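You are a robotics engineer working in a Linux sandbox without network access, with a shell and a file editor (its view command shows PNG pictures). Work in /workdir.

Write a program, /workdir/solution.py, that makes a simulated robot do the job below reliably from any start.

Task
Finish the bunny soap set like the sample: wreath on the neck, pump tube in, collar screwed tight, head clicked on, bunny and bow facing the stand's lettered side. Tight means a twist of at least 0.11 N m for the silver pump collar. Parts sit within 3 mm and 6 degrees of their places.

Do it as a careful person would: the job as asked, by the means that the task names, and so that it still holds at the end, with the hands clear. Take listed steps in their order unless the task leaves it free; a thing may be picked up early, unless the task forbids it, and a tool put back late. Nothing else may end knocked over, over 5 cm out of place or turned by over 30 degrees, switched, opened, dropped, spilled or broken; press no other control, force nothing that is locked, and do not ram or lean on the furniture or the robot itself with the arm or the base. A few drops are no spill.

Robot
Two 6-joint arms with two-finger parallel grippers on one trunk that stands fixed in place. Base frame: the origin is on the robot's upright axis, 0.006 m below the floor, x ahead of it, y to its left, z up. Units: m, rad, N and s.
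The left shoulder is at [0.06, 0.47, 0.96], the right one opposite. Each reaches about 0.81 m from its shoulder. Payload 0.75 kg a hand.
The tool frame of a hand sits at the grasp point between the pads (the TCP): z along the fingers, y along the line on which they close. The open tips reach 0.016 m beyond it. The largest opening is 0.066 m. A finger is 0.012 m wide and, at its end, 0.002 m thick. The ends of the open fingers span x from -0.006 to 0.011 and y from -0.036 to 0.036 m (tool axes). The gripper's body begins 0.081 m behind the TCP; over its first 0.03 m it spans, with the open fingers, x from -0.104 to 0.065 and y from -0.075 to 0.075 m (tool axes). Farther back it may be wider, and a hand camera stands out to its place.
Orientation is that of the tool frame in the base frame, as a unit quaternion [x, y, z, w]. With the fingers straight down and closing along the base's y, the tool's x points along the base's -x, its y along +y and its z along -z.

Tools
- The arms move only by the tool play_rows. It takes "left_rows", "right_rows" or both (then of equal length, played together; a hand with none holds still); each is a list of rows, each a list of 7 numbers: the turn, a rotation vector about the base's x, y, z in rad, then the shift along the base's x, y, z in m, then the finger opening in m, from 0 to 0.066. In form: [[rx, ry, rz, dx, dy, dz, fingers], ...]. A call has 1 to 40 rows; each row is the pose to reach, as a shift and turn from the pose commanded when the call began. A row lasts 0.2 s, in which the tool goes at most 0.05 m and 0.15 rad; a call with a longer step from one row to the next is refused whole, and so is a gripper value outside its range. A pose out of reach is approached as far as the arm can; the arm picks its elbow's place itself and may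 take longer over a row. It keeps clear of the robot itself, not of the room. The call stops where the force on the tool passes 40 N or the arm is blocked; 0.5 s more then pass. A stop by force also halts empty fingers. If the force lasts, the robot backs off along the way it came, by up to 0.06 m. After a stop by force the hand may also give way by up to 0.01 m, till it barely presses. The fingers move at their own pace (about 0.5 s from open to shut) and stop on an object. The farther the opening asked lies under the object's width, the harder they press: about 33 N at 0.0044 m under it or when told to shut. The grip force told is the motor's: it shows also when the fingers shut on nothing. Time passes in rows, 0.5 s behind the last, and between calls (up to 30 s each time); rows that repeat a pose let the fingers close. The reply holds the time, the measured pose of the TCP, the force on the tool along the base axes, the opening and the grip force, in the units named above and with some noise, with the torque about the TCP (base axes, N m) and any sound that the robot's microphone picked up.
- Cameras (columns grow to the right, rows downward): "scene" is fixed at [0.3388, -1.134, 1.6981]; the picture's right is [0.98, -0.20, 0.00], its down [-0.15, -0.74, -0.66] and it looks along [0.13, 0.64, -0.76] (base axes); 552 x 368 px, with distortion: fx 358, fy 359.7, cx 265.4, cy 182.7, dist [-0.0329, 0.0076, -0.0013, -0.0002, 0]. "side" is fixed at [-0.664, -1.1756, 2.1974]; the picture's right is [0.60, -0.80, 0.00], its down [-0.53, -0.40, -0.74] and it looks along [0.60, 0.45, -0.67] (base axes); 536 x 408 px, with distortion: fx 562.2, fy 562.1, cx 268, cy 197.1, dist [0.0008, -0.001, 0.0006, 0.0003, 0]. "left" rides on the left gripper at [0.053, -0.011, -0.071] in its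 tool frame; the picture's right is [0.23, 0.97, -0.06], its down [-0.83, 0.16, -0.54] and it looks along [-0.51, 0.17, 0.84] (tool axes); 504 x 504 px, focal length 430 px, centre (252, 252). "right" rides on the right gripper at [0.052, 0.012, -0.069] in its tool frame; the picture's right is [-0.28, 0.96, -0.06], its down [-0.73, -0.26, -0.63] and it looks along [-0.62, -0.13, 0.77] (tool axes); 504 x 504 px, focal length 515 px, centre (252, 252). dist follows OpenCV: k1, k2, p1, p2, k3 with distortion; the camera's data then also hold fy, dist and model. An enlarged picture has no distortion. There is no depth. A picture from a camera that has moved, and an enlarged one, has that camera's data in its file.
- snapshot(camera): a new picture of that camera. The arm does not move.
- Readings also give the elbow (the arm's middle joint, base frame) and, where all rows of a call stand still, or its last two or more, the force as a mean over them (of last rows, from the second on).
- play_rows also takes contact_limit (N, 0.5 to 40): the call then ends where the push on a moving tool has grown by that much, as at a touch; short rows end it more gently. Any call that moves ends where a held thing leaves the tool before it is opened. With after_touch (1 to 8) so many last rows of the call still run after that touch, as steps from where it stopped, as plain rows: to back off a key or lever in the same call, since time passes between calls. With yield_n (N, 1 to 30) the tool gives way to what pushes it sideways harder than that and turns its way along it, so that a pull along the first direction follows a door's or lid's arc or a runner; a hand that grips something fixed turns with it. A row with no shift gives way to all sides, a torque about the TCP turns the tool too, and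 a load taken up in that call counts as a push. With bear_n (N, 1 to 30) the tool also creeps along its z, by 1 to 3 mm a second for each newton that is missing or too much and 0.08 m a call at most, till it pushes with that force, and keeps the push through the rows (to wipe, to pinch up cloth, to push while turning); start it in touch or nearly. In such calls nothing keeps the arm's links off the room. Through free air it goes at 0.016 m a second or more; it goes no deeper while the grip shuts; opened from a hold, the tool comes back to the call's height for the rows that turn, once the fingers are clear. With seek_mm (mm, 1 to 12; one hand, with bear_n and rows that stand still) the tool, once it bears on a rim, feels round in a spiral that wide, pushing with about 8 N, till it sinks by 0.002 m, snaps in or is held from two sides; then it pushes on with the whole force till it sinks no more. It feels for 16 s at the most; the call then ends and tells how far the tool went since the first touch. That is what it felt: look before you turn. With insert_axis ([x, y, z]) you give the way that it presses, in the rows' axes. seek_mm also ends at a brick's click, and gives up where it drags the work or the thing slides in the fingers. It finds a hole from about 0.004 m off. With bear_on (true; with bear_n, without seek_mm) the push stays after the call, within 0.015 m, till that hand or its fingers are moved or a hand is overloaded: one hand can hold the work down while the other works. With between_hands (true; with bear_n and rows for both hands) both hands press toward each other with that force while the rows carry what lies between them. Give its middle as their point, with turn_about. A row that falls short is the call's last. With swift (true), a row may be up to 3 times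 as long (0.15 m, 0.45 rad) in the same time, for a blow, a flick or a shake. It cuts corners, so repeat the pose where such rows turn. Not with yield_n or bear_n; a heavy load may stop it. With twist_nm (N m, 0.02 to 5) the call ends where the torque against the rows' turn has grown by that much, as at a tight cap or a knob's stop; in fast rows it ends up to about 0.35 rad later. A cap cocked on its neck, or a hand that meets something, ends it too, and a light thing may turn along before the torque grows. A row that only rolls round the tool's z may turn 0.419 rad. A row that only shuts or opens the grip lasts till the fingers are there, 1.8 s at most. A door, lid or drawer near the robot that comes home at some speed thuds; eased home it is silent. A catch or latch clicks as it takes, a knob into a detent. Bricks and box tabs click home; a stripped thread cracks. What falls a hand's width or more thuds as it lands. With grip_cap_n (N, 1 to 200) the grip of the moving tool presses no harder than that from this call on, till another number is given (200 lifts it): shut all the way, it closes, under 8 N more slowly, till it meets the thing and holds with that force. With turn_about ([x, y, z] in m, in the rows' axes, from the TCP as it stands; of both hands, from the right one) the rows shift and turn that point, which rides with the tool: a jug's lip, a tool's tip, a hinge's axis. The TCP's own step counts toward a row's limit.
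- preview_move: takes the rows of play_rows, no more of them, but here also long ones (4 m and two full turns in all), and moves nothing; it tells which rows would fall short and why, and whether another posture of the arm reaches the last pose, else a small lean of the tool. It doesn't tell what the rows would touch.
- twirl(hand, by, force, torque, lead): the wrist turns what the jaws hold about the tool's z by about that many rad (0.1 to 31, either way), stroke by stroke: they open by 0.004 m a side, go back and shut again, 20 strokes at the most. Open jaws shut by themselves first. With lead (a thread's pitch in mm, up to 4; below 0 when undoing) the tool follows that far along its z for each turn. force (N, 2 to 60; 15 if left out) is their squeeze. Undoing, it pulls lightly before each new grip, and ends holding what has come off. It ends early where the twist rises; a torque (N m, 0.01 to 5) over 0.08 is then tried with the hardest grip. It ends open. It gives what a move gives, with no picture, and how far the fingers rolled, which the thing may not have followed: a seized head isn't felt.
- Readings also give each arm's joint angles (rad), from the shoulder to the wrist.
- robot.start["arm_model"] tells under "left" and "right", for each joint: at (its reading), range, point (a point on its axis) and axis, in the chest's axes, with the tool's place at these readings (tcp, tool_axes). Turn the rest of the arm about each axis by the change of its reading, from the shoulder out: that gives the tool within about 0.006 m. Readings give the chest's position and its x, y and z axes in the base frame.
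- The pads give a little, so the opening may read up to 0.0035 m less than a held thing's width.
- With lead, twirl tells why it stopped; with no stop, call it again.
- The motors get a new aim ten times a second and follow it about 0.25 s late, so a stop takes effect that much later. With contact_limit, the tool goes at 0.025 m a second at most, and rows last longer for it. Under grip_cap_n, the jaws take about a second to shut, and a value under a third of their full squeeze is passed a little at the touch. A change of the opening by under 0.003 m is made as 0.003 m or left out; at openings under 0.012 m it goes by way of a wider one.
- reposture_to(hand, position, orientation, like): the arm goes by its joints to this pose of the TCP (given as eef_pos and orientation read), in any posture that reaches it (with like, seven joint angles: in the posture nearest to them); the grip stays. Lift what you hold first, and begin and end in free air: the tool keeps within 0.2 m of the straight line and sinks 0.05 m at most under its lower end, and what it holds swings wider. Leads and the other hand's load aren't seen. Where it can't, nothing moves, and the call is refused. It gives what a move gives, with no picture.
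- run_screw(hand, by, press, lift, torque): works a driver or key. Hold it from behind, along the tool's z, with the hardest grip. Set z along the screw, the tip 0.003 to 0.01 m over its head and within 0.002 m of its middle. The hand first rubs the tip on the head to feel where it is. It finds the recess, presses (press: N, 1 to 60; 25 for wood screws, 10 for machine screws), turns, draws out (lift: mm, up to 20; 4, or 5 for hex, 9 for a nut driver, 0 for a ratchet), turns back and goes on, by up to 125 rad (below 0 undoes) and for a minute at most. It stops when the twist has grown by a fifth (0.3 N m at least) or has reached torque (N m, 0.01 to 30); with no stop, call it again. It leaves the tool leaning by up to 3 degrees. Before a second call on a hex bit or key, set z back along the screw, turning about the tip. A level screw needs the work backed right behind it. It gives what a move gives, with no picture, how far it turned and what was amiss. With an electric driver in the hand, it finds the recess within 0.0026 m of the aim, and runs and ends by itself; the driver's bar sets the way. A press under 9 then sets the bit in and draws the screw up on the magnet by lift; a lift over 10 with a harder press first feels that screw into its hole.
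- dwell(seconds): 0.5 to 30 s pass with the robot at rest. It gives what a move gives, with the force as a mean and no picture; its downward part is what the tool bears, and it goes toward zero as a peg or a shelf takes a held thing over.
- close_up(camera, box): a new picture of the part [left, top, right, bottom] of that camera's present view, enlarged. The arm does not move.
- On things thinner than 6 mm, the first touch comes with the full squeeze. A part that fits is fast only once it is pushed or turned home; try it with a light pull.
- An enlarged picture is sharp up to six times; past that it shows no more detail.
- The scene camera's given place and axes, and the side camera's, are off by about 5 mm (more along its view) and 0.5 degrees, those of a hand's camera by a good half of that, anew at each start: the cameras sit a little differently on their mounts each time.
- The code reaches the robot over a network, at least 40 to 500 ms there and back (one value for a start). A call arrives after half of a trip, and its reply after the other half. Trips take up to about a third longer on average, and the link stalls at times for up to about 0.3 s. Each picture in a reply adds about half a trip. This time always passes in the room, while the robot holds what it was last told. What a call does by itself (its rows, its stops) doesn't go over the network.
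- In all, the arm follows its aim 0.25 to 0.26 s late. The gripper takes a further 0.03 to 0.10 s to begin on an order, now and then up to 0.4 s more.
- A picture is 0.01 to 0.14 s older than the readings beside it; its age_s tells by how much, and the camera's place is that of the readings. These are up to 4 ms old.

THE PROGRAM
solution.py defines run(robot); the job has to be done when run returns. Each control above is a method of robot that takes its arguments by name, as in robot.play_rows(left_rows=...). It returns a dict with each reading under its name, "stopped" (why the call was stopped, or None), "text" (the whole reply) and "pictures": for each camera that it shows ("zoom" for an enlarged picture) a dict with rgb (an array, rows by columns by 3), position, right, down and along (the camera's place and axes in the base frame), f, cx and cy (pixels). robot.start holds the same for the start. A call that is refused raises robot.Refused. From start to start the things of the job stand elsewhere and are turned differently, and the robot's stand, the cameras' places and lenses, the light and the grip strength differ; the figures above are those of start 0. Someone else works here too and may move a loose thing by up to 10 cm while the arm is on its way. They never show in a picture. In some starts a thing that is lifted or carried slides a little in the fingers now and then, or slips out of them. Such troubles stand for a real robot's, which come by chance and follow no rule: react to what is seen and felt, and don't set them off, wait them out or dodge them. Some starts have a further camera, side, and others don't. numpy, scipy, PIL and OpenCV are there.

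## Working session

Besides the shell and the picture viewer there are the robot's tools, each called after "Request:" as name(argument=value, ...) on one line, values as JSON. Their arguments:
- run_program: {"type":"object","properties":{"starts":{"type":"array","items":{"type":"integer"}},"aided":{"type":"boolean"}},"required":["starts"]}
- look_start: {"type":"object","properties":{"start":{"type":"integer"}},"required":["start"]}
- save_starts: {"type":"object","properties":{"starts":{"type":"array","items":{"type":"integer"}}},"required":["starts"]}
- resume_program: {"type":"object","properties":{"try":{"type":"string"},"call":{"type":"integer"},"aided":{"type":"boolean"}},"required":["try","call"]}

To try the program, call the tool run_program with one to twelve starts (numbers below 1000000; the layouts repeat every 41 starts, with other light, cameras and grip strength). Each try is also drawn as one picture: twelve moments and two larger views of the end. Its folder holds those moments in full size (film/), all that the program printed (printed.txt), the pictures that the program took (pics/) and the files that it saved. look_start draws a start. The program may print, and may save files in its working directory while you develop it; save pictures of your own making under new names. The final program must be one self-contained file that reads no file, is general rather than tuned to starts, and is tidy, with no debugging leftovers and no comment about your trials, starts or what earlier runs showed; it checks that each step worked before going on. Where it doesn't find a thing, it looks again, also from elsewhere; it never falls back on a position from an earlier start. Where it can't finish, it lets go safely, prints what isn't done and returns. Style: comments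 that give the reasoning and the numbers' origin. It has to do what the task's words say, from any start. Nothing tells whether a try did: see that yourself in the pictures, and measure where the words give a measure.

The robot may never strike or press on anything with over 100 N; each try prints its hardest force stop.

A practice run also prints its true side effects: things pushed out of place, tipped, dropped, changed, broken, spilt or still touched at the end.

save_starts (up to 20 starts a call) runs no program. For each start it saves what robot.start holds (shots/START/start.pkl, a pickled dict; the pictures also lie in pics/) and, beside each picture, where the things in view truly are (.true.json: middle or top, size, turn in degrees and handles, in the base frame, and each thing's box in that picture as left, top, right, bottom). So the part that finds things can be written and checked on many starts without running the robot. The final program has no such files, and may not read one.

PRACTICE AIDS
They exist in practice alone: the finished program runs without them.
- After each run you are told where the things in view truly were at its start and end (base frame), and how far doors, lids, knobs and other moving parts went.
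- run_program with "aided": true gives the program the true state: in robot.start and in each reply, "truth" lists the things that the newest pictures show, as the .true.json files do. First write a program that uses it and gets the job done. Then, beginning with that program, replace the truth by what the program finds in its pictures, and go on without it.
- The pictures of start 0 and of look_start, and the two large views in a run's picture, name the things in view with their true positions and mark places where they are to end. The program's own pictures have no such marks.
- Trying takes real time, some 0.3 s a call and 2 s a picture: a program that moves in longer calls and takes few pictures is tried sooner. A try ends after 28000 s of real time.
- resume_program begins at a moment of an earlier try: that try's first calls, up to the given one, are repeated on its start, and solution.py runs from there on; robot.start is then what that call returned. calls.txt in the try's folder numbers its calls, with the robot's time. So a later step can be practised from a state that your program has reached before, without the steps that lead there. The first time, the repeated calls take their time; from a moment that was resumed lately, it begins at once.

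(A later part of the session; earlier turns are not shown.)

View /workdir/runs/002_start1/pics/000_right.png

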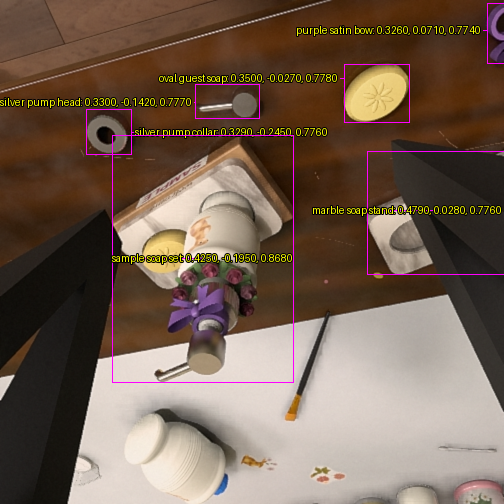

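View /workdir/runs/002_start1/pics/000_scene.png

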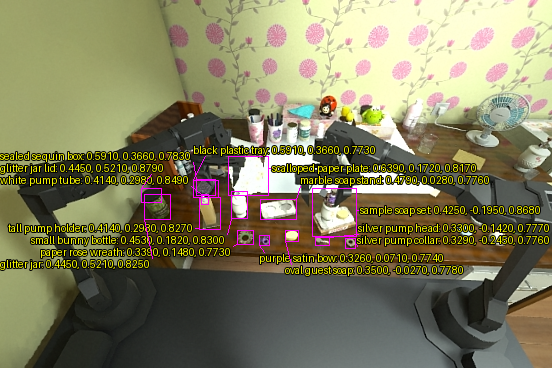

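```bash
cd /workdir; cat > dist.py <<'E'
import json,pickle,numpy as np,glob
names=["marble soap stand","small bunny bottle","paper rose wreath","white pump tube","purple satin bow","oval guest soap","silver pump collar","silver pump head","tall pump holder","sample soap set","sealed sequin box","scalloped paper plate","glitter jar"]
S=sorted(int(p.split('/')[1]) for p in glob.glob('shots/*'))
T={}
for s in S:
    T[s]={}
    for f in glob.glob(f'shots/{s}/pics/*.true.json'):
        for t in json.load(open(f))['things']: T[s][t['name']]=t
alln=set(n for s in S for n in T[s])
print(alln)
for n in names:
    print(n)
    for s in S:
        t=T[s].get(n)
        if t: print('  ',s,t['centre'],t['size'],t['yaw'],t['tilt'],t['foot_top_z'], [k for k in t if k not in('name','centre','size','yaw','tilt','foot_top_z','box')] or '')
for s in S:
    d=pickle.load(open(f'shots/{s}/start.pkl','rb'))
    print(s,d['left_eef_pos'],d['right_eef_pos'],{c:(np.round(p['position'],2).tolist() if c in('scene','side') else '',p['f'],p['rgb'].shape[:2]) for c,p in d['pictures'].items()}, d['arm_model']['left']['point'][1])
E
python3 dist.py
```

```text
{'sealed sequin box', 'flat paintbrush', 'sample soap set', 'silver pump collar', 'scalloped paper plate', 'marble paperweight', 'oval guest soap', 'gel pen cap', 'paper rose wreath', 'soap dispenser bottle', 'glitter jar lid', 'marble soap stand', 'paint bottle cap', 'wrapped napkin pack', 'silver pump head', 'purple satin bow', 'white pump tube', 'glitter jar', 'small bunny bottle', 'tall pump holder', 'paint bottle', 'black plastic tray'}
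marble soap stand
   0 [0.512, 0.01, 0.773] [0.131, 0.071, 0.015] -104.0 0 [0.765, 0.78] 
   1 [0.479, 0.028, 0.776] [0.139, 0.076, 0.016] -75.0 0 [0.768, 0.784] 
   2 [0.43, 0.099, 0.767] [0.146, 0.08, 0.017] 177.0 0 [0.758, 0.775] 
   3 [0.428, 0.045, 0.77] [0.13, 0.07, 0.015] 160.0 0 [0.763, 0.778] 
   4 [0.507, 0.114, 0.766] [0.148, 0.08, 0.017] -21.0 0 [0.757, 0.775] 
   5 [0.486, -0.007, 0.777] [0.151, 0.082, 0.017] -113.0 0 [0.769, 0.786] 
   6 [0.5, 0.062, 0.769] [0.14, 0.076, 0.016] -80.0 0 [0.761, 0.777] 
   7 [0.514, 0.055, 0.777] [0.142, 0.077, 0.016] -95.0 0 [0.768, 0.785] 
   8 [0.456, 0.016, 0.765] [0.134, 0.073, 0.015] -101.0 0 [0.758, 0.773] 
   9 [0.518, -0.073, 0.763] [0.142, 0.077, 0.016] -105.0 0 [0.755, 0.771] 
   10 [0.443, -0.016, 0.763] [0.136, 0.074, 0.016] -85.0 0 [0.755, 0.771] 
   11 [0.456, -0.111, 0.775] [0.132, 0.072, 0.015] 7.0 0 [0.767, 0.782] 
   12 [0.488, 0.071, 0.772] [0.132, 0.071, 0.015] -111.0 0 [0.764, 0.779] 
   13 [0.42, -0.046, 0.765] [0.138, 0.075, 0.016] -151.0 0 [0.757, 0.773] 
   14 [0.418, -0.055, 0.761] [0.151, 0.082, 0.017] -157.0 0 [0.752, 0.769] 
   15 [0.374, 0.069, 0.76] [0.136, 0.074, 0.016] -54.0 0 [0.753, 0.768] 
   16 [0.385, 0.119, 0.759] [0.134, 0.073, 0.015] -72.0 0 [0.751, 0.766] 
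   17 [0.509, -0.004, 0.774] [0.144, 0.078, 0.016] -158.0 0 [0.766, 0.783] 
   18 [0.49, -0.028, 0.768] [0.134, 0.073, 0.015] 68.0 0 [0.76, 0.775] 
   19 [0.49, 0.02, 0.775] [0.146, 0.079, 0.017] 77.0 0 [0.767, 0.784] 
small bunny bottle
   0 [0.54, 0.134, 0.824] [0.055, 0.055, 0.118] 108.0 0 [0.765, 0.883] 
   1 [0.453, 0.182, 0.83] [0.058, 0.058, 0.125] 12.0 0 [0.768, 0.893] 
   2 [0.276, 0.285, 0.824] [0.061, 0.061, 0.132] -85.0 0 [0.758, 0.89] 
   3 [0.494, 0.203, 0.821] [0.054, 0.054, 0.117] -44.0 0 [0.763, 0.88] 
   4 [0.367, 0.227, 0.824] [0.062, 0.062, 0.133] -58.0 0 [0.757, 0.891] 
   5 [0.447, 0.151, 0.837] [0.063, 0.063, 0.136] -74.0 0 [0.769, 0.905] 
   6 [0.405, 0.314, 0.824] [0.058, 0.058, 0.126] -57.0 0 [0.761, 0.887] 
   7 [0.477, 0.178, 0.832] [0.059, 0.059, 0.128] -68.0 0 [0.768, 0.896] 
   8 [0.481, 0.127, 0.818] [0.056, 0.056, 0.12] -74.0 0 [0.758, 0.878] 
   9 [0.494, 0.066, 0.819] [0.059, 0.059, 0.128] -162.0 0 [0.755, 0.883] 
   10 [0.396, 0.236, 0.816] [0.057, 0.057, 0.122] -91.0 0 [0.755, 0.877] 
   11 [0.446, 0.202, 0.827] [0.055, 0.055, 0.119] 81.0 0 [0.767, 0.886] 
   12 [0.411, 0.329, 0.823] [0.055, 0.055, 0.118] -57.0 0 [0.764, 0.882] 
   13 [0.393, 0.101, 0.819] [0.057, 0.057, 0.124] 38.0 0 [0.757, 0.881] 
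   14 [0.355, 0.23, 0.82] [0.063, 0.063, 0.136] -104.0 0 [0.752, 0.888] 
   15 [0.418, 0.227, 0.814] [0.057, 0.057, 0.123] -62.0 0 [0.753, 0.875] 
   16 [0.462, 0.236, 0.811] [0.056, 0.056, 0.12] -95.0 0 [0.751, 0.871] 
   17 [0.435, 0.141, 0.83] [0.06, 0.06, 0.129] -81.0 0 [0.766, 0.895] 
   18 [0.488, 0.149, 0.82] [0.056, 0.056, 0.12] 108.0 0 [0.76, 0.88] 
   19 [0.54, 0.164, 0.833] [0.061, 0.061, 0.131] -98.0 0 [0.767, 0.898] 
paper rose wreath
   0 [0.468, 0.151, 0.771] [0.055, 0.055, 0.01] -148.0 0 [0.765, 0.776] 
   1 [0.339, 0.148, 0.773] [0.059, 0.059, 0.011] -119.0 0 [0.768, 0.779] 
   2 [0.31, 0.168, 0.764] [0.062, 0.062, 0.012] -133.0 0 [0.758, 0.77] 
   3 [0.327, -0.047, 0.768] [0.055, 0.055, 0.01] 179.0 0 [0.763, 0.773] 
   4 [0.285, 0.253, 0.763] [0.062, 0.062, 0.012] -26.0 0 [0.757, 0.769] 
   5 [0.375, -0.051, 0.775] [0.064, 0.064, 0.012] -85.0 0 [0.769, 0.78] 
   6 [0.376, 0.058, 0.767] [0.059, 0.059, 0.011] 175.0 0 [0.761, 0.772] 
   7 [0.361, 0.125, 0.774] [0.06, 0.06, 0.011] -169.0 0 [0.769, 0.78] 
   8 [0.381, 0.193, 0.763] [0.056, 0.056, 0.01] -108.0 0 [0.758, 0.768] 
   9 [0.425, 0.107, 0.761] [0.06, 0.06, 0.011] -90.0 0 [0.755, 0.766] 
   10 [0.325, 0.152, 0.76] [0.057, 0.057, 0.011] -143.0 0 [0.755, 0.766] 
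   11 [0.421, 0.12, 0.773] [0.056, 0.056, 0.01] -97.0 0 [0.767, 0.778] 
   12 [0.358, 0.097, 0.769] [0.055, 0.055, 0.01] 180.0 0 [0.764, 0.774] 
   13 [0.292, 0.118, 0.763] [0.058, 0.058, 0.011] -147.0 0 [0.757, 0.768] 
   14 [0.359, 0.148, 0.758] [0.064, 0.064, 0.012] -80.0 0 [0.752, 0.764] 
   15 [0.34, 0.199, 0.758] [0.057, 0.057, 0.011] -76.0 0 [0.753, 0.763] 
   16 [0.335, 0.247, 0.756] [0.056, 0.056, 0.01] -70.0 0 [0.751, 0.762] 
   17 [0.328, -0.289, 0.771] [0.061, 0.061, 0.011] -73.0 0 [0.766, 0.777] 
   18 [0.371, 0.173, 0.765] [0.056, 0.056, 0.01] 76.0 0 [0.76, 0.771] 
   19 [0.378, 0.167, 0.773] [0.062, 0.062, 0.011] 53.0 0 [0.767, 0.778] 
white pump tube
   0 [0.507, 0.276, 0.842] [0.023, 0.022, 0.141] 143.0 0 [0.771, 0.912] 
   1 [0.414, 0.298, 0.849] [0.024, 0.024, 0.15] -40.0 0 [0.774, 0.924] 
   2 [0.388, 0.273, 0.844] [0.026, 0.025, 0.158] 82.0 0 [0.765, 0.923] 
   3 [0.372, 0.276, 0.839] [0.023, 0.022, 0.14] -128.0 0 [0.769, 0.908] 
   4 [0.361, 0.394, 0.843] [0.026, 0.025, 0.16] -2.0 0 [0.764, 0.923] 
   5 [0.408, 0.25, 0.857] [0.026, 0.026, 0.163] 108.0 0 [0.775, 0.938] 
   6 [0.477, 0.224, 0.843] [0.024, 0.024, 0.151] -69.0 0 [0.767, 0.918] 
   7 [0.383, 0.324, 0.851] [0.025, 0.024, 0.153] 117.0 0 [0.775, 0.927] 
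   8 [0.443, 0.285, 0.835] [0.023, 0.023, 0.144] 116.0 0 [0.763, 0.907] 
   9 [0.407, 0.207, 0.838] [0.025, 0.024, 0.153] -37.0 0 [0.761, 0.914] 
   10 [0.421, 0.138, 0.834] [0.024, 0.023, 0.146] -80.0 0 [0.761, 0.907] 
   11 [0.536, 0.114, 0.844] [0.023, 0.022, 0.142] -21.0 3 [0.772, 0.915] 
   12 [0.44, 0.221, 0.841] [0.023, 0.022, 0.142] -71.0 0 [0.77, 0.912] 
   13 [0.341, 0.226, 0.837] [0.024, 0.023, 0.149] 179.0 0 [0.763, 0.912] 
   14 [0.456, 0.119, 0.84] [0.026, 0.026, 0.163] -165.0 0 [0.759, 0.922] 
   15 [0.327, 0.329, 0.832] [0.024, 0.023, 0.147] -52.0 0 [0.759, 0.905] 
   16 [0.345, 0.346, 0.829] [0.023, 0.023, 0.144] 133.0 0 [0.757, 0.901] 
   17 [0.405, 0.283, 0.849] [0.025, 0.024, 0.155] -18.0 0 [0.772, 0.927] 
   18 [0.43, 0.327, 0.838] [0.023, 0.023, 0.144] 84.0 0 [0.766, 0.91] 
   19 [0.431, 0.273, 0.852] [0.025, 0.025, 0.157] -18.0 0 [0.773, 0.931] 
purple satin bow
   0 [0.383, -0.092, 0.771] [0.037, 0.027, 0.012] -163.0 0 [0.765, 0.778] 
   1 [0.326, 0.071, 0.774] [0.04, 0.029, 0.013] 126.0 0 [0.768, 0.781] 
   2 [0.297, -0.001, 0.765] [0.042, 0.031, 0.014] 52.0 0 [0.758, 0.772] 
   3 [0.323, 0.037, 0.769] [0.037, 0.027, 0.012] 113.0 0 [0.763, 0.775] 
   4 [0.357, 0.023, 0.764] [0.042, 0.031, 0.014] -58.0 0 [0.757, 0.771] 
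   5 [0.396, 0.058, 0.776] [0.043, 0.032, 0.014] 104.0 0 [0.769, 0.783] 
   6 [0.369, 0.141, 0.768] [0.04, 0.029, 0.013] 0.0 0 [0.761, 0.774] 
   7 [0.392, -0.025, 0.775] [0.041, 0.03, 0.013] 170.0 0 [0.769, 0.782] 
   8 [0.37, -0.038, 0.764] [0.038, 0.028, 0.012] 115.0 0 [0.758, 0.77] 
   9 [0.338, -0.302, 0.762] [0.041, 0.03, 0.013] -143.0 0 [0.755, 0.768] 
   10 [0.304, 0.069, 0.761] [0.039, 0.028, 0.013] 98.0 0 [0.755, 0.768] 
   11 [0.508, -0.011, 0.774] [0.038, 0.028, 0.012] 3.0 0 [0.767, 0.78] 
   12 [0.316, -0.148, 0.77] [0.038, 0.027, 0.012] -162.0 0 [0.764, 0.776] 
   13 [0.282, 0.043, 0.764] [0.039, 0.029, 0.013] -13.0 0 [0.757, 0.77] 
   14 [0.349, 0.06, 0.759] [0.043, 0.032, 0.014] 28.0 0 [0.752, 0.766] 
   15 [0.266, 0.014, 0.759] [0.039, 0.028, 0.013] 146.0 0 [0.753, 0.765] 
   16 [0.304, -0.191, 0.757] [0.038, 0.028, 0.012] 151.0 0 [0.751, 0.764] 
   17 [0.337, 0.105, 0.772] [0.041, 0.03, 0.013] 88.0 0 [0.766, 0.779] 
   18 [0.377, -0.092, 0.766] [0.038, 0.028, 0.012] 71.0 0 [0.76, 0.772] 
   19 [0.342, 0.04, 0.774] [0.042, 0.03, 0.014] 22.0 0 [0.767, 0.781] 
oval guest soap
   0 [0.418, -0.035, 0.775] [0.047, 0.033, 0.019] 36.0 0 [0.765, 0.784] 
   1 [0.35, -0.027, 0.778] [0.05, 0.035, 0.02] -68.0 0 [0.768, 0.788] 
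   2 [0.313, -0.071, 0.769] [0.052, 0.037, 0.021] 108.0 0 [0.758, 0.779] 
   3 [0.407, 0.154, 0.772] [0.046, 0.033, 0.019] 71.0 0 [0.763, 0.782] 
   4 [0.35, -0.057, 0.768] [0.053, 0.038, 0.021] 8.0 0 [0.757, 0.778] 
   5 [0.517, 0.126, 0.779] [0.054, 0.038, 0.022] -102.0 0 [0.769, 0.79] 
   6 [0.383, -0.02, 0.771] [0.05, 0.036, 0.02] 59.0 0 [0.761, 0.781] 
   7 [0.407, -0.228, 0.779] [0.051, 0.036, 0.02] 31.0 0 [0.768, 0.789] 
   8 [0.369, -0.233, 0.767] [0.048, 0.034, 0.019] 5.0 0 [0.758, 0.777] 
   9 [0.406, 0.018, 0.765] [0.051, 0.036, 0.02] 51.0 0 [0.755, 0.775] 
   10 [0.345, 0.017, 0.765] [0.048, 0.034, 0.019] -75.0 0 [0.755, 0.774] 
   11 [0.409, -0.235, 0.777] [0.047, 0.033, 0.019] 100.0 0 [0.767, 0.786] 
   12 [0.39, 0.004, 0.773] [0.047, 0.033, 0.019] -36.0 0 [0.764, 0.783] 
   13 [0.274, -0.263, 0.767] [0.049, 0.035, 0.02] -90.0 0 [0.757, 0.777] 
   14 [0.296, 0.015, 0.763] [0.054, 0.038, 0.022] 66.0 0 [0.752, 0.774] 
   15 [0.347, -0.22, 0.762] [0.049, 0.035, 0.019] 35.0 0 [0.753, 0.772] 
   16 [0.305, 0.091, 0.761] [0.048, 0.034, 0.019] 124.0 0 [0.751, 0.77] 
   17 [0.32, -0.071, 0.776] [0.051, 0.036, 0.021] 138.0 0 [0.766, 0.786] 
   18 [0.334, -0.263, 0.77] [0.048, 0.034, 0.019] 34.0 0 [0.76, 0.779] 
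   19 [0.412, 0.062, 0.777] [0.052, 0.037, 0.021] 57.0 0 [0.767, 0.788] 
silver pump collar
   0 [0.402, 0.157, 0.773] [0.031, 0.031, 0.015] -159.0 0 [0.765, 0.78] 
   1 [0.329, -0.245, 0.776] [0.033, 0.033, 0.016] 47.0 0 [0.768, 0.784] 
   2 [0.333, -0.173, 0.767] [0.035, 0.034, 0.017] -158.0 0 [0.758, 0.775] 
   3 [0.484, 0.142, 0.77] [0.031, 0.03, 0.015] -121.0 0 [0.763, 0.778] 
   4 [0.316, 0.182, 0.766] [0.036, 0.035, 0.017] -88.0 0 [0.757, 0.774] 
   5 [0.337, 0.073, 0.777] [0.036, 0.035, 0.017] 73.0 0 [0.769, 0.786] 
   6 [0.416, -0.202, 0.769] [0.034, 0.033, 0.016] -165.0 0 [0.761, 0.777] 
   7 [0.418, -0.077, 0.777] [0.034, 0.033, 0.016] -3.0 0 [0.769, 0.785] 
   8 [0.337, 0.098, 0.765] [0.032, 0.031, 0.015] -69.0 0 [0.758, 0.773] 
   9 [0.384, -0.105, 0.763] [0.034, 0.033, 0.016] 55.0 0 [0.755, 0.771] 
   10 [0.323, -0.123, 0.763] [0.033, 0.032, 0.016] 24.0 0 [0.755, 0.771] 
   11 [0.414, 0.046, 0.775] [0.032, 0.031, 0.015] -107.0 0 [0.767, 0.782] 
   12 [0.338, 0.181, 0.772] [0.032, 0.031, 0.015] -63.0 0 [0.764, 0.779] 
   13 [0.228, 0.069, 0.765] [0.033, 0.032, 0.016] 33.0 0 [0.757, 0.773] 
   14 [0.299, -0.127, 0.761] [0.036, 0.035, 0.017] 4.0 0 [0.752, 0.769] 
   15 [0.314, -0.055, 0.76] [0.033, 0.032, 0.016] -60.0 0 [0.753, 0.768] 
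   16 [0.339, 0.009, 0.759] [0.032, 0.031, 0.015] -133.0 0 [0.751, 0.766] 
   17 [0.338, 0.013, 0.774] [0.034, 0.034, 0.016] 79.0 0 [0.766, 0.782] 
   18 [0.349, -0.168, 0.768] [0.032, 0.031, 0.015] -147.0 0 [0.76, 0.775] 
   19 [0.411, -0.203, 0.775] [0.035, 0.034, 0.017] 6.0 0 [0.767, 0.784] 
silver pump head
   0 [0.346, -0.249, 0.774] [0.048, 0.02, 0.017] 128.0 0 [0.765, 0.782] 
   1 [0.33, -0.142, 0.777] [0.051, 0.022, 0.018] -97.0 0 [0.768, 0.785] 
   2 [0.325, 0.05, 0.768] [0.054, 0.023, 0.019] -77.0 0 [0.758, 0.777] 
   3 [0.314, 0.157, 0.771] [0.048, 0.02, 0.016] -130.0 0 [0.763, 0.779] 
   4 [0.341, 0.112, 0.767] [0.054, 0.023, 0.019] -85.0 0 [0.757, 0.776] 
   5 [0.33, -0.219, 0.778] [0.056, 0.024, 0.019] 134.0 0 [0.769, 0.788] 
   6 [0.357, -0.115, 0.77] [0.052, 0.022, 0.018] -133.0 0 [0.761, 0.779] 
   7 [0.414, 0.085, 0.778] [0.052, 0.022, 0.018] -172.0 0 [0.768, 0.787] 
   8 [0.338, -0.154, 0.766] [0.049, 0.021, 0.017] 136.0 0 [0.758, 0.775] 
   9 [0.346, -0.206, 0.764] [0.052, 0.022, 0.018] -29.0 0 [0.755, 0.773] 
   10 [0.322, -0.036, 0.764] [0.05, 0.021, 0.017] -167.0 0 [0.755, 0.772] 
   11 [0.466, 0.064, 0.776] [0.048, 0.021, 0.017] 173.0 0 [0.767, 0.784] 
   12 [0.327, 0.013, 0.772] [0.048, 0.021, 0.017] 58.0 0 [0.764, 0.781] 
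   13 [0.287, -0.102, 0.766] [0.051, 0.021, 0.018] -59.0 0 [0.757, 0.775] 
   14 [0.279, -0.19, 0.762] [0.056, 0.024, 0.019] 19.0 0 [0.752, 0.771] 
   15 [0.293, -0.108, 0.761] [0.05, 0.021, 0.017] -51.0 0 [0.753, 0.77] 
   16 [0.262, -0.028, 0.76] [0.049, 0.021, 0.017] -102.0 0 [0.751, 0.768] 
   17 [0.377, -0.12, 0.775] [0.053, 0.022, 0.018] 108.0 0 [0.766, 0.784] 
   18 [0.365, -0.02, 0.769] [0.049, 0.021, 0.017] -112.0 0 [0.76, 0.777] 
   19 [0.383, -0.072, 0.776] [0.054, 0.023, 0.019] 123.0 0 [0.767, 0.786] 
tall pump holder
   0 [0.507, 0.276, 0.821] [0.064, 0.064, 0.112] -107.0 0 [0.765, 0.878] 
   1 [0.414, 0.298, 0.827] [0.068, 0.068, 0.12] -75.0 0 [0.768, 0.887] 
   2 [0.388, 0.273, 0.821] [0.071, 0.071, 0.126] -74.0 0 [0.758, 0.884] 
   3 [0.372, 0.276, 0.819] [0.063, 0.063, 0.111] -90.0 0 [0.763, 0.874] 
   4 [0.361, 0.394, 0.821] [0.072, 0.072, 0.127] -94.0 0 [0.757, 0.884] 
   5 [0.408, 0.25, 0.833] [0.073, 0.073, 0.129] -100.0 0 [0.769, 0.898] 
   6 [0.477, 0.224, 0.821] [0.068, 0.068, 0.12] -99.0 0 [0.761, 0.881] 
   7 [0.383, 0.324, 0.829] [0.069, 0.069, 0.122] -100.0 0 [0.768, 0.89] 
   8 [0.443, 0.285, 0.815] [0.065, 0.065, 0.115] -87.0 0 [0.758, 0.872] 
   9 [0.407, 0.207, 0.816] [0.069, 0.069, 0.122] -113.0 0 [0.755, 0.877] 
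   10 [0.421, 0.138, 0.813] [0.066, 0.066, 0.116] -71.0 0 [0.755, 0.871] 
   11 [0.563, 0.116, 0.824] [0.064, 0.064, 0.113] -105.0 0 [0.767, 0.88] 
   12 [0.44, 0.221, 0.82] [0.064, 0.064, 0.113] -87.0 0 [0.764, 0.877] 
   13 [0.341, 0.226, 0.816] [0.067, 0.067, 0.118] -97.0 0 [0.757, 0.875] 
   14 [0.456, 0.119, 0.817] [0.073, 0.073, 0.129] -94.0 0 [0.752, 0.882] 
   15 [0.327, 0.329, 0.811] [0.066, 0.066, 0.117] -71.0 0 [0.753, 0.869] 
   16 [0.345, 0.346, 0.808] [0.065, 0.065, 0.115] -118.0 0 [0.751, 0.866] 
   17 [0.405, 0.283, 0.827] [0.07, 0.07, 0.123] -58.0 0 [0.766, 0.889] 
   18 [0.43, 0.327, 0.817] [0.065, 0.065, 0.114] -72.0 0 [0.76, 0.875] 
   19 [0.431, 0.273, 0.83] [0.071, 0.071, 0.125] -99.0 0 [0.767, 0.892] 
sample soap set
   0 [0.464, -0.21, 0.859] [0.14, 0.079, 0.188] -97.0 0 [0.765, 0.953] 
   1 [0.425, -0.195, 0.868] [0.149, 0.085, 0.2] -71.0 0 [0.768, 0.968] 
   2 [0.422, -0.071, 0.863] [0.157, 0.089, 0.21] -87.0 0 [0.758, 0.969] 
   3 [0.436, -0.108, 0.856] [0.139, 0.079, 0.186] -96.0 0 [0.763, 0.949] 
   4 [0.442, -0.094, 0.864] [0.159, 0.09, 0.213] -87.0 0 [0.757, 0.97] 
   5 [0.445, -0.19, 0.877] [0.162, 0.092, 0.217] -97.0 0 [0.769, 0.985] 
   6 [0.496, -0.154, 0.862] [0.15, 0.085, 0.201] -89.0 0 [0.761, 0.962] 
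   7 [0.535, -0.175, 0.87] [0.152, 0.086, 0.204] -87.0 0 [0.768, 0.972] 
   8 [0.496, -0.149, 0.854] [0.143, 0.081, 0.192] -89.0 0 [0.758, 0.949] 
   9 [0.465, -0.296, 0.857] [0.152, 0.086, 0.204] -85.0 0 [0.755, 0.959] 
   10 [0.443, -0.22, 0.853] [0.146, 0.082, 0.195] -73.0 0 [0.755, 0.95] 
   11 [0.49, -0.258, 0.862] [0.141, 0.08, 0.189] -99.0 0 [0.767, 0.957] 
   12 [0.413, -0.145, 0.858] [0.141, 0.08, 0.189] -104.0 0 [0.764, 0.953] 
   13 [0.357, -0.211, 0.856] [0.148, 0.084, 0.198] -92.0 0 [0.757, 0.955] 
   14 [0.386, -0.223, 0.861] [0.162, 0.092, 0.217] -98.0 0 [0.752, 0.969] 
   15 [0.423, -0.148, 0.85] [0.146, 0.083, 0.196] -86.0 0 [0.753, 0.948] 
   16 [0.422, -0.117, 0.847] [0.143, 0.081, 0.192] -82.0 0 [0.751, 0.943] 
   17 [0.46, -0.182, 0.869] [0.154, 0.087, 0.206] -88.0 0 [0.766, 0.972] 
   18 [0.453, -0.201, 0.856] [0.143, 0.081, 0.192] -102.0 0 [0.76, 0.952] 
   19 [0.525, -0.164, 0.872] [0.156, 0.089, 0.21] -87.0 0 [0.767, 0.977] 
sealed sequin box
   0 [0.632, 0.303, 0.781] [0.066, 0.084, 0.024] -96.0 0 [0.769, 0.793] 
   1 [0.591, 0.366, 0.783] [0.063, 0.08, 0.023] -101.0 0 [0.771, 0.794] 
   2 [0.478, 0.454, 0.774] [0.063, 0.08, 0.023] -54.0 0 [0.762, 0.785] 
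   3 [0.524, 0.416, 0.778] [0.062, 0.079, 0.023] -40.0 0 [0.767, 0.789] 
   4 [0.515, 0.45, 0.774] [0.067, 0.086, 0.024] -124.0 0 [0.761, 0.786] 
   5 [0.547, 0.341, 0.783] [0.061, 0.078, 0.022] -79.0 0 [0.772, 0.794] 
   6 [0.587, 0.364, 0.777] [0.065, 0.083, 0.024] -76.0 0 [0.765, 0.789] 
   7 [0.559, 0.362, 0.785] [0.066, 0.084, 0.024] -87.0 0 [0.773, 0.797] 
   8 [0.561, 0.372, 0.773] [0.063, 0.08, 0.023] -129.0 0 [0.761, 0.784] 
   10 [0.55, 0.339, 0.77] [0.063, 0.08, 0.023] -71.0 0 [0.759, 0.782] 
   13 [0.453, 0.281, 0.772] [0.063, 0.08, 0.023] -70.0 0 [0.761, 0.784] 
   14 [0.501, 0.286, 0.768] [0.064, 0.081, 0.023] -117.0 0 [0.756, 0.779] 
   16 [0.568, 0.426, 0.766] [0.062, 0.079, 0.023] -86.0 0 [0.755, 0.777] 
   18 [0.582, 0.306, 0.776] [0.066, 0.084, 0.024] -119.0 0 [0.764, 0.788] 
   19 [0.598, 0.374, 0.783] [0.066, 0.084, 0.024] -63.0 0 [0.771, 0.795] 
scalloped paper plate
   0 [0.704, 0.127, 0.811] [0.155, 0.164, 0.009] -70.0 35 [0.759, 0.863] 
   1 [0.639, 0.172, 0.817] [0.163, 0.172, 0.009] -66.0 36 [0.761, 0.873] 
   2 [0.571, 0.294, 0.807] [0.163, 0.173, 0.009] -62.0 36 [0.752, 0.863] 
   3 [0.635, 0.202, 0.812] [0.158, 0.168, 0.009] -72.0 37 [0.757, 0.867] 
   4 [0.612, 0.291, 0.805] [0.153, 0.163, 0.009] -61.0 37 [0.751, 0.858] 
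   5 [0.666, 0.098, 0.817] [0.163, 0.173, 0.009] -72.0 35 [0.763, 0.871] 
   6 [0.663, 0.209, 0.812] [0.164, 0.173, 0.01] -64.0 37 [0.755, 0.869] 
   7 [0.684, 0.181, 0.815] [0.153, 0.162, 0.009] -63.0 37 [0.762, 0.868] 
   8 [0.678, 0.17, 0.806] [0.159, 0.169, 0.009] -66.0 36 [0.751, 0.86] 
   10 [0.628, 0.139, 0.802] [0.164, 0.173, 0.01] -65.0 35 [0.749, 0.856] 
   12 [0.643, 0.203, 0.812] [0.155, 0.165, 0.009] -68.0 37 [0.758, 0.866] 
   13 [0.545, 0.122, 0.806] [0.16, 0.17, 0.009] -68.0 36 [0.751, 0.86] 
   14 [0.62, 0.106, 0.801] [0.16, 0.17, 0.009] -71.0 37 [0.746, 0.856] 
   15 [0.571, 0.217, 0.802] [0.161, 0.17, 0.009] -61.0 37 [0.747, 0.858] 
   16 [0.613, 0.251, 0.801] [0.163, 0.172, 0.009] -66.0 37 [0.745, 0.857] 
   17 [0.624, 0.16, 0.816] [0.164, 0.173, 0.01] -64.0 37 [0.759, 0.872] 
   18 [0.671, 0.128, 0.809] [0.164, 0.173, 0.01] -71.0 36 [0.754, 0.864] 
   19 [0.682, 0.182, 0.816] [0.161, 0.17, 0.009] -63.0 37 [0.761, 0.871] 
glitter jar
   1 [0.445, 0.521, 0.825] [0.069, 0.069, 0.115] -34.0 0 [0.768, 0.882] 
   5 [0.509, 0.466, 0.833] [0.077, 0.077, 0.129] -49.0 0 [0.769, 0.898] 
   6 [0.476, 0.505, 0.818] [0.068, 0.068, 0.113] -49.0 0 [0.761, 0.874] 
   7 [0.512, 0.537, 0.832] [0.076, 0.076, 0.126] -143.0 0 [0.768, 0.895] 
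   8 [0.516, 0.497, 0.822] [0.077, 0.077, 0.129] -137.0 0 [0.758, 0.887] 
   10 [0.47, 0.469, 0.817] [0.075, 0.075, 0.124] -100.0 0 [0.755, 0.88] 
   11 [0.599, 0.385, 0.83] [0.075, 0.075, 0.125] -96.0 0 [0.767, 0.893] 
   19 [0.479, 0.498, 0.826] [0.07, 0.07, 0.117] -117.0 0 [0.767, 0.884] 
0 [0.364, 0.2054, 1.0304] [0.2776, -0.0764, 1.0606] {'scene': ([0.34, -1.13, 1.7], 358.0, (368, 552)), 'right': ('', 515.2, (504, 504)), 'left': ('', 429.8, (504, 504)), 'side': ([-0.66, -1.18, 2.2], 562.2, (408, 536))} [0.06, 0.47, 0.0]
1 [0.3695, 0.1946, 1.032] [0.2718, -0.0967, 1.0683] {'scene': ([-0.12, 0.0, 1.5], 227.2, (368, 552)), 'right': ('', 464.7, (504, 504)), 'left': ('', 455.8, (504, 504)), 'side': ([-0.53, -0.37, 1.31], 417.4, (408, 536))} [0.06, 0.47, 0.0]
2 [0.3457, 0.2335, 0.9974] [0.3424, -0.0831, 0.9969] {'scene': ([-0.33, 0.4, 1.48], 502.6, (368, 552)), 'right': ('', 528.8, (504, 504)), 'left': ('', 451.6, (504, 504)), 'side': ([0.65, -1.24, 1.15], 511.3, (408, 536))} [0.06, 0.47, 0.0]
3 [0.321, 0.1481, 1.0606] [0.3434, -0.0774, 0.9745] {'scene': ([1.07, 0.15, 1.66], 426.6, (368, 552)), 'right': ('', 448.6, (504, 504)), 'left': ('', 443.9, (504, 504)), 'side': ([-0.24, 0.58, 1.33], 545.7, (408, 536))} [0.06, 0.47, 0.0]
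4 [0.3959, 0.3522, 1.0474] [0.3486, -0.0454, 0.9691] {'scene': ([-0.13, 0.01, 1.5], 298.8, (368, 552)), 'right': ('', 468.6, (504, 504)), 'left': ('', 444.1, (504, 504)), 'side': ([0.75, -1.23, 1.15], 514.6, (408, 536))} [0.06, 0.47, 0.0]
5 [0.367, 0.1988, 1.0078] [0.3385, -0.0985, 1.0463] {'scene': ([-0.13, 0.02, 1.51], 245.1, (368, 552)), 'right': ('', 455.4, (504, 504)), 'left': ('', 481.3, (504, 504)), 'side': ([0.59, -1.4, 1.16], 495.1, (408, 536))} [0.06, 0.47, 0.0]
6 [0.3118, 0.1673, 1.0467] [0.3191, -0.1489, 1.0085] {'scene': ([0.98, -0.91, 1.67], 324.5, (368, 552)), 'right': ('', 443.2, (504, 504)), 'left': ('', 455.5, (504, 504)), 'side': ([-0.21, -1.55, 1.17], 562.2, (408, 536))} [0.06, 0.47, 0.0]
7 [0.3822, 0.1659, 0.9797] [0.2765, -0.0823, 1.0486] {'scene': ([-0.23, 0.44, 1.55], 512.7, (368, 552)), 'right': ('', 467.8, (504, 504)), 'left': ('', 494.2, (504, 504)), 'side': ([-0.26, -1.04, 1.4], 403.5, (408, 536))} [0.06, 0.47, 0.0]
8 [0.3584, 0.2142, 1.0429] [0.3413, -0.0886, 1.0303] {'scene': ([0.95, -0.72, 1.83], 303.8, (368, 552)), 'right': ('', 471.7, (504, 504)), 'left': ('', 521.1, (504, 504)), 'side': ([-0.34, 0.45, 1.37], 556.6, (408, 536))} [0.06, 0.47, 0.0]
9 [0.2827, 0.0568, 1.045] [0.4427, -0.3594, 1.015] {'scene': ([0.94, -0.9, 1.76], 326.1, (368, 552)), 'right': ('', 486.4, (504, 504)), 'left': ('', 454.6, (504, 504)), 'side': ([-0.26, -1.2, 1.29], 419.2, (408, 536))} [0.06, 0.47, 0.0]
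10 [0.3311, 0.1227, 1.0419] [0.2636, -0.1182, 1.0656] {'scene': ([-0.43, 0.18, 1.52], 507.6, (368, 552)), 'right': ('', 502.4, (504, 504)), 'left': ('', 436.7, (504, 504)), 'side': ([0.04, -2.05, 1.53], 562.2, (408, 536))} [0.06, 0.47, 0.0]
11 [0.315, 0.1607, 1.0365] [0.3175, -0.1534, 1.0164] {'scene': ([1.1, -0.55, 1.82], 436.6, (368, 552)), 'right': ('', 492.6, (504, 504)), 'left': ('', 495.1, (504, 504)), 'side': ([-0.38, -1.0, 1.39], 393.3, (408, 536))} [0.06, 0.47, 0.0]
12 [0.3176, 0.1541, 1.0439] [0.3362, -0.1016, 1.0055] {'scene': ([-0.13, -0.01, 1.5], 244.6, (368, 552)), 'right': ('', 505.9, (504, 504)), 'left': ('', 521.4, (504, 504)), 'side': ([0.45, -1.58, 1.54], 562.2, (408, 536))} [0.06, 0.47, 0.0]
13 [0.3133, 0.1627, 1.0372] [0.3271, -0.1307, 1.0531] {'scene': ([-0.2, 0.51, 1.49], 492.7, (368, 552)), 'right': ('', 448.2, (504, 504)), 'left': ('', 486.4, (504, 504)), 'side': ([0.06, -1.76, 1.19], 562.2, (408, 536))} [0.06, 0.47, 0.0]
14 [0.3353, 0.1086, 1.0343] [0.3129, -0.1626, 1.0888] {'scene': ([-0.2, 0.38, 1.63], 497.6, (368, 552)), 'right': ('', 429.0, (504, 504)), 'left': ('', 491.3, (504, 504)), 'side': ([0.83, -1.25, 1.33], 392.4, (408, 536))} [0.06, 0.47, 0.0]
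15 [0.3006, 0.1861, 1.0856] [0.3966, -0.1248, 0.963] {'scene': ([0.93, -1.0, 1.55], 301.3, (368, 552)), 'right': ('', 528.2, (504, 504)), 'left': ('', 524.7, (504, 504)), 'side': ([-0.06, -1.22, 1.32], 426.4, (408, 536))} [0.06, 0.47, 0.0]
16 [0.396, 0.2316, 1.0389] [0.348, -0.0502, 0.9871] {'scene': ([0.93, 0.16, 1.81], 417.0, (368, 552)), 'right': ('', 481.8, (504, 504)), 'left': ('', 436.1, (504, 504)), 'side': ([0.03, -1.25, 1.14], 466.2, (408, 536))} [0.06, 0.47, 0.0]
17 [0.2801, 0.0683, 1.0545] [0.3149, -0.1595, 1.0787] {'scene': ([0.65, -1.18, 1.59], 325.4, (368, 552)), 'right': ('', 436.3, (504, 504)), 'left': ('', 526.7, (504, 504)), 'side': ([-0.49, -1.31, 1.55], 532.9, (408, 536))} [0.06, 0.47, 0.0]
18 [0.3247, 0.1386, 1.0475] [0.4311, -0.2683, 1.0172] {'scene': ([-0.14, 0.01, 1.49], 233.0, (368, 552)), 'right': ('', 481.5, (504, 504)), 'left': ('', 464.9, (504, 504)), 'side': ([-0.07, -1.27, 1.24], 437.4, (408, 536))} [0.06, 0.47, 0.0]
19 [0.3701, 0.1931, 1.0091] [0.3244, -0.139, 1.0593] {'scene': ([0.34, -1.15, 1.67], 402.7, (368, 552)), 'right': ('', 448.3, (504, 504)), 'left': ('', 527.3, (504, 504)), 'side': ([-0.32, 0.46, 1.31], 573.5, (408, 536))} [0.06, 0.47, 0.0]
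```

```bash
cd /workdir; mkdir -p v; cat > mont.py <<'E'
import pickle,numpy as np,cv2,sys
for k,rng in enumerate([range(0,6),range(6,12),range(12,18)]):
    ims=[]
    for s in rng:
        d=pickle.load(open(f'shots/{s}/start.pkl','rb'))
        for c in('right','left'):
            im=d['pictures'][c]['rgb'][:,:,::-1].copy()
            cv2.putText(im,f'{s}{c[0]}',(5,20),0,0.7,(0,255,0),2)
            ims.append(im)
    cv2.imwrite(f'v/m{k}.jpg',np.vstack([np.hstack(ims[i:i+4]) for i in range(0,12,4)]))
E
python3 mont.py
```

```text
(no output)
```

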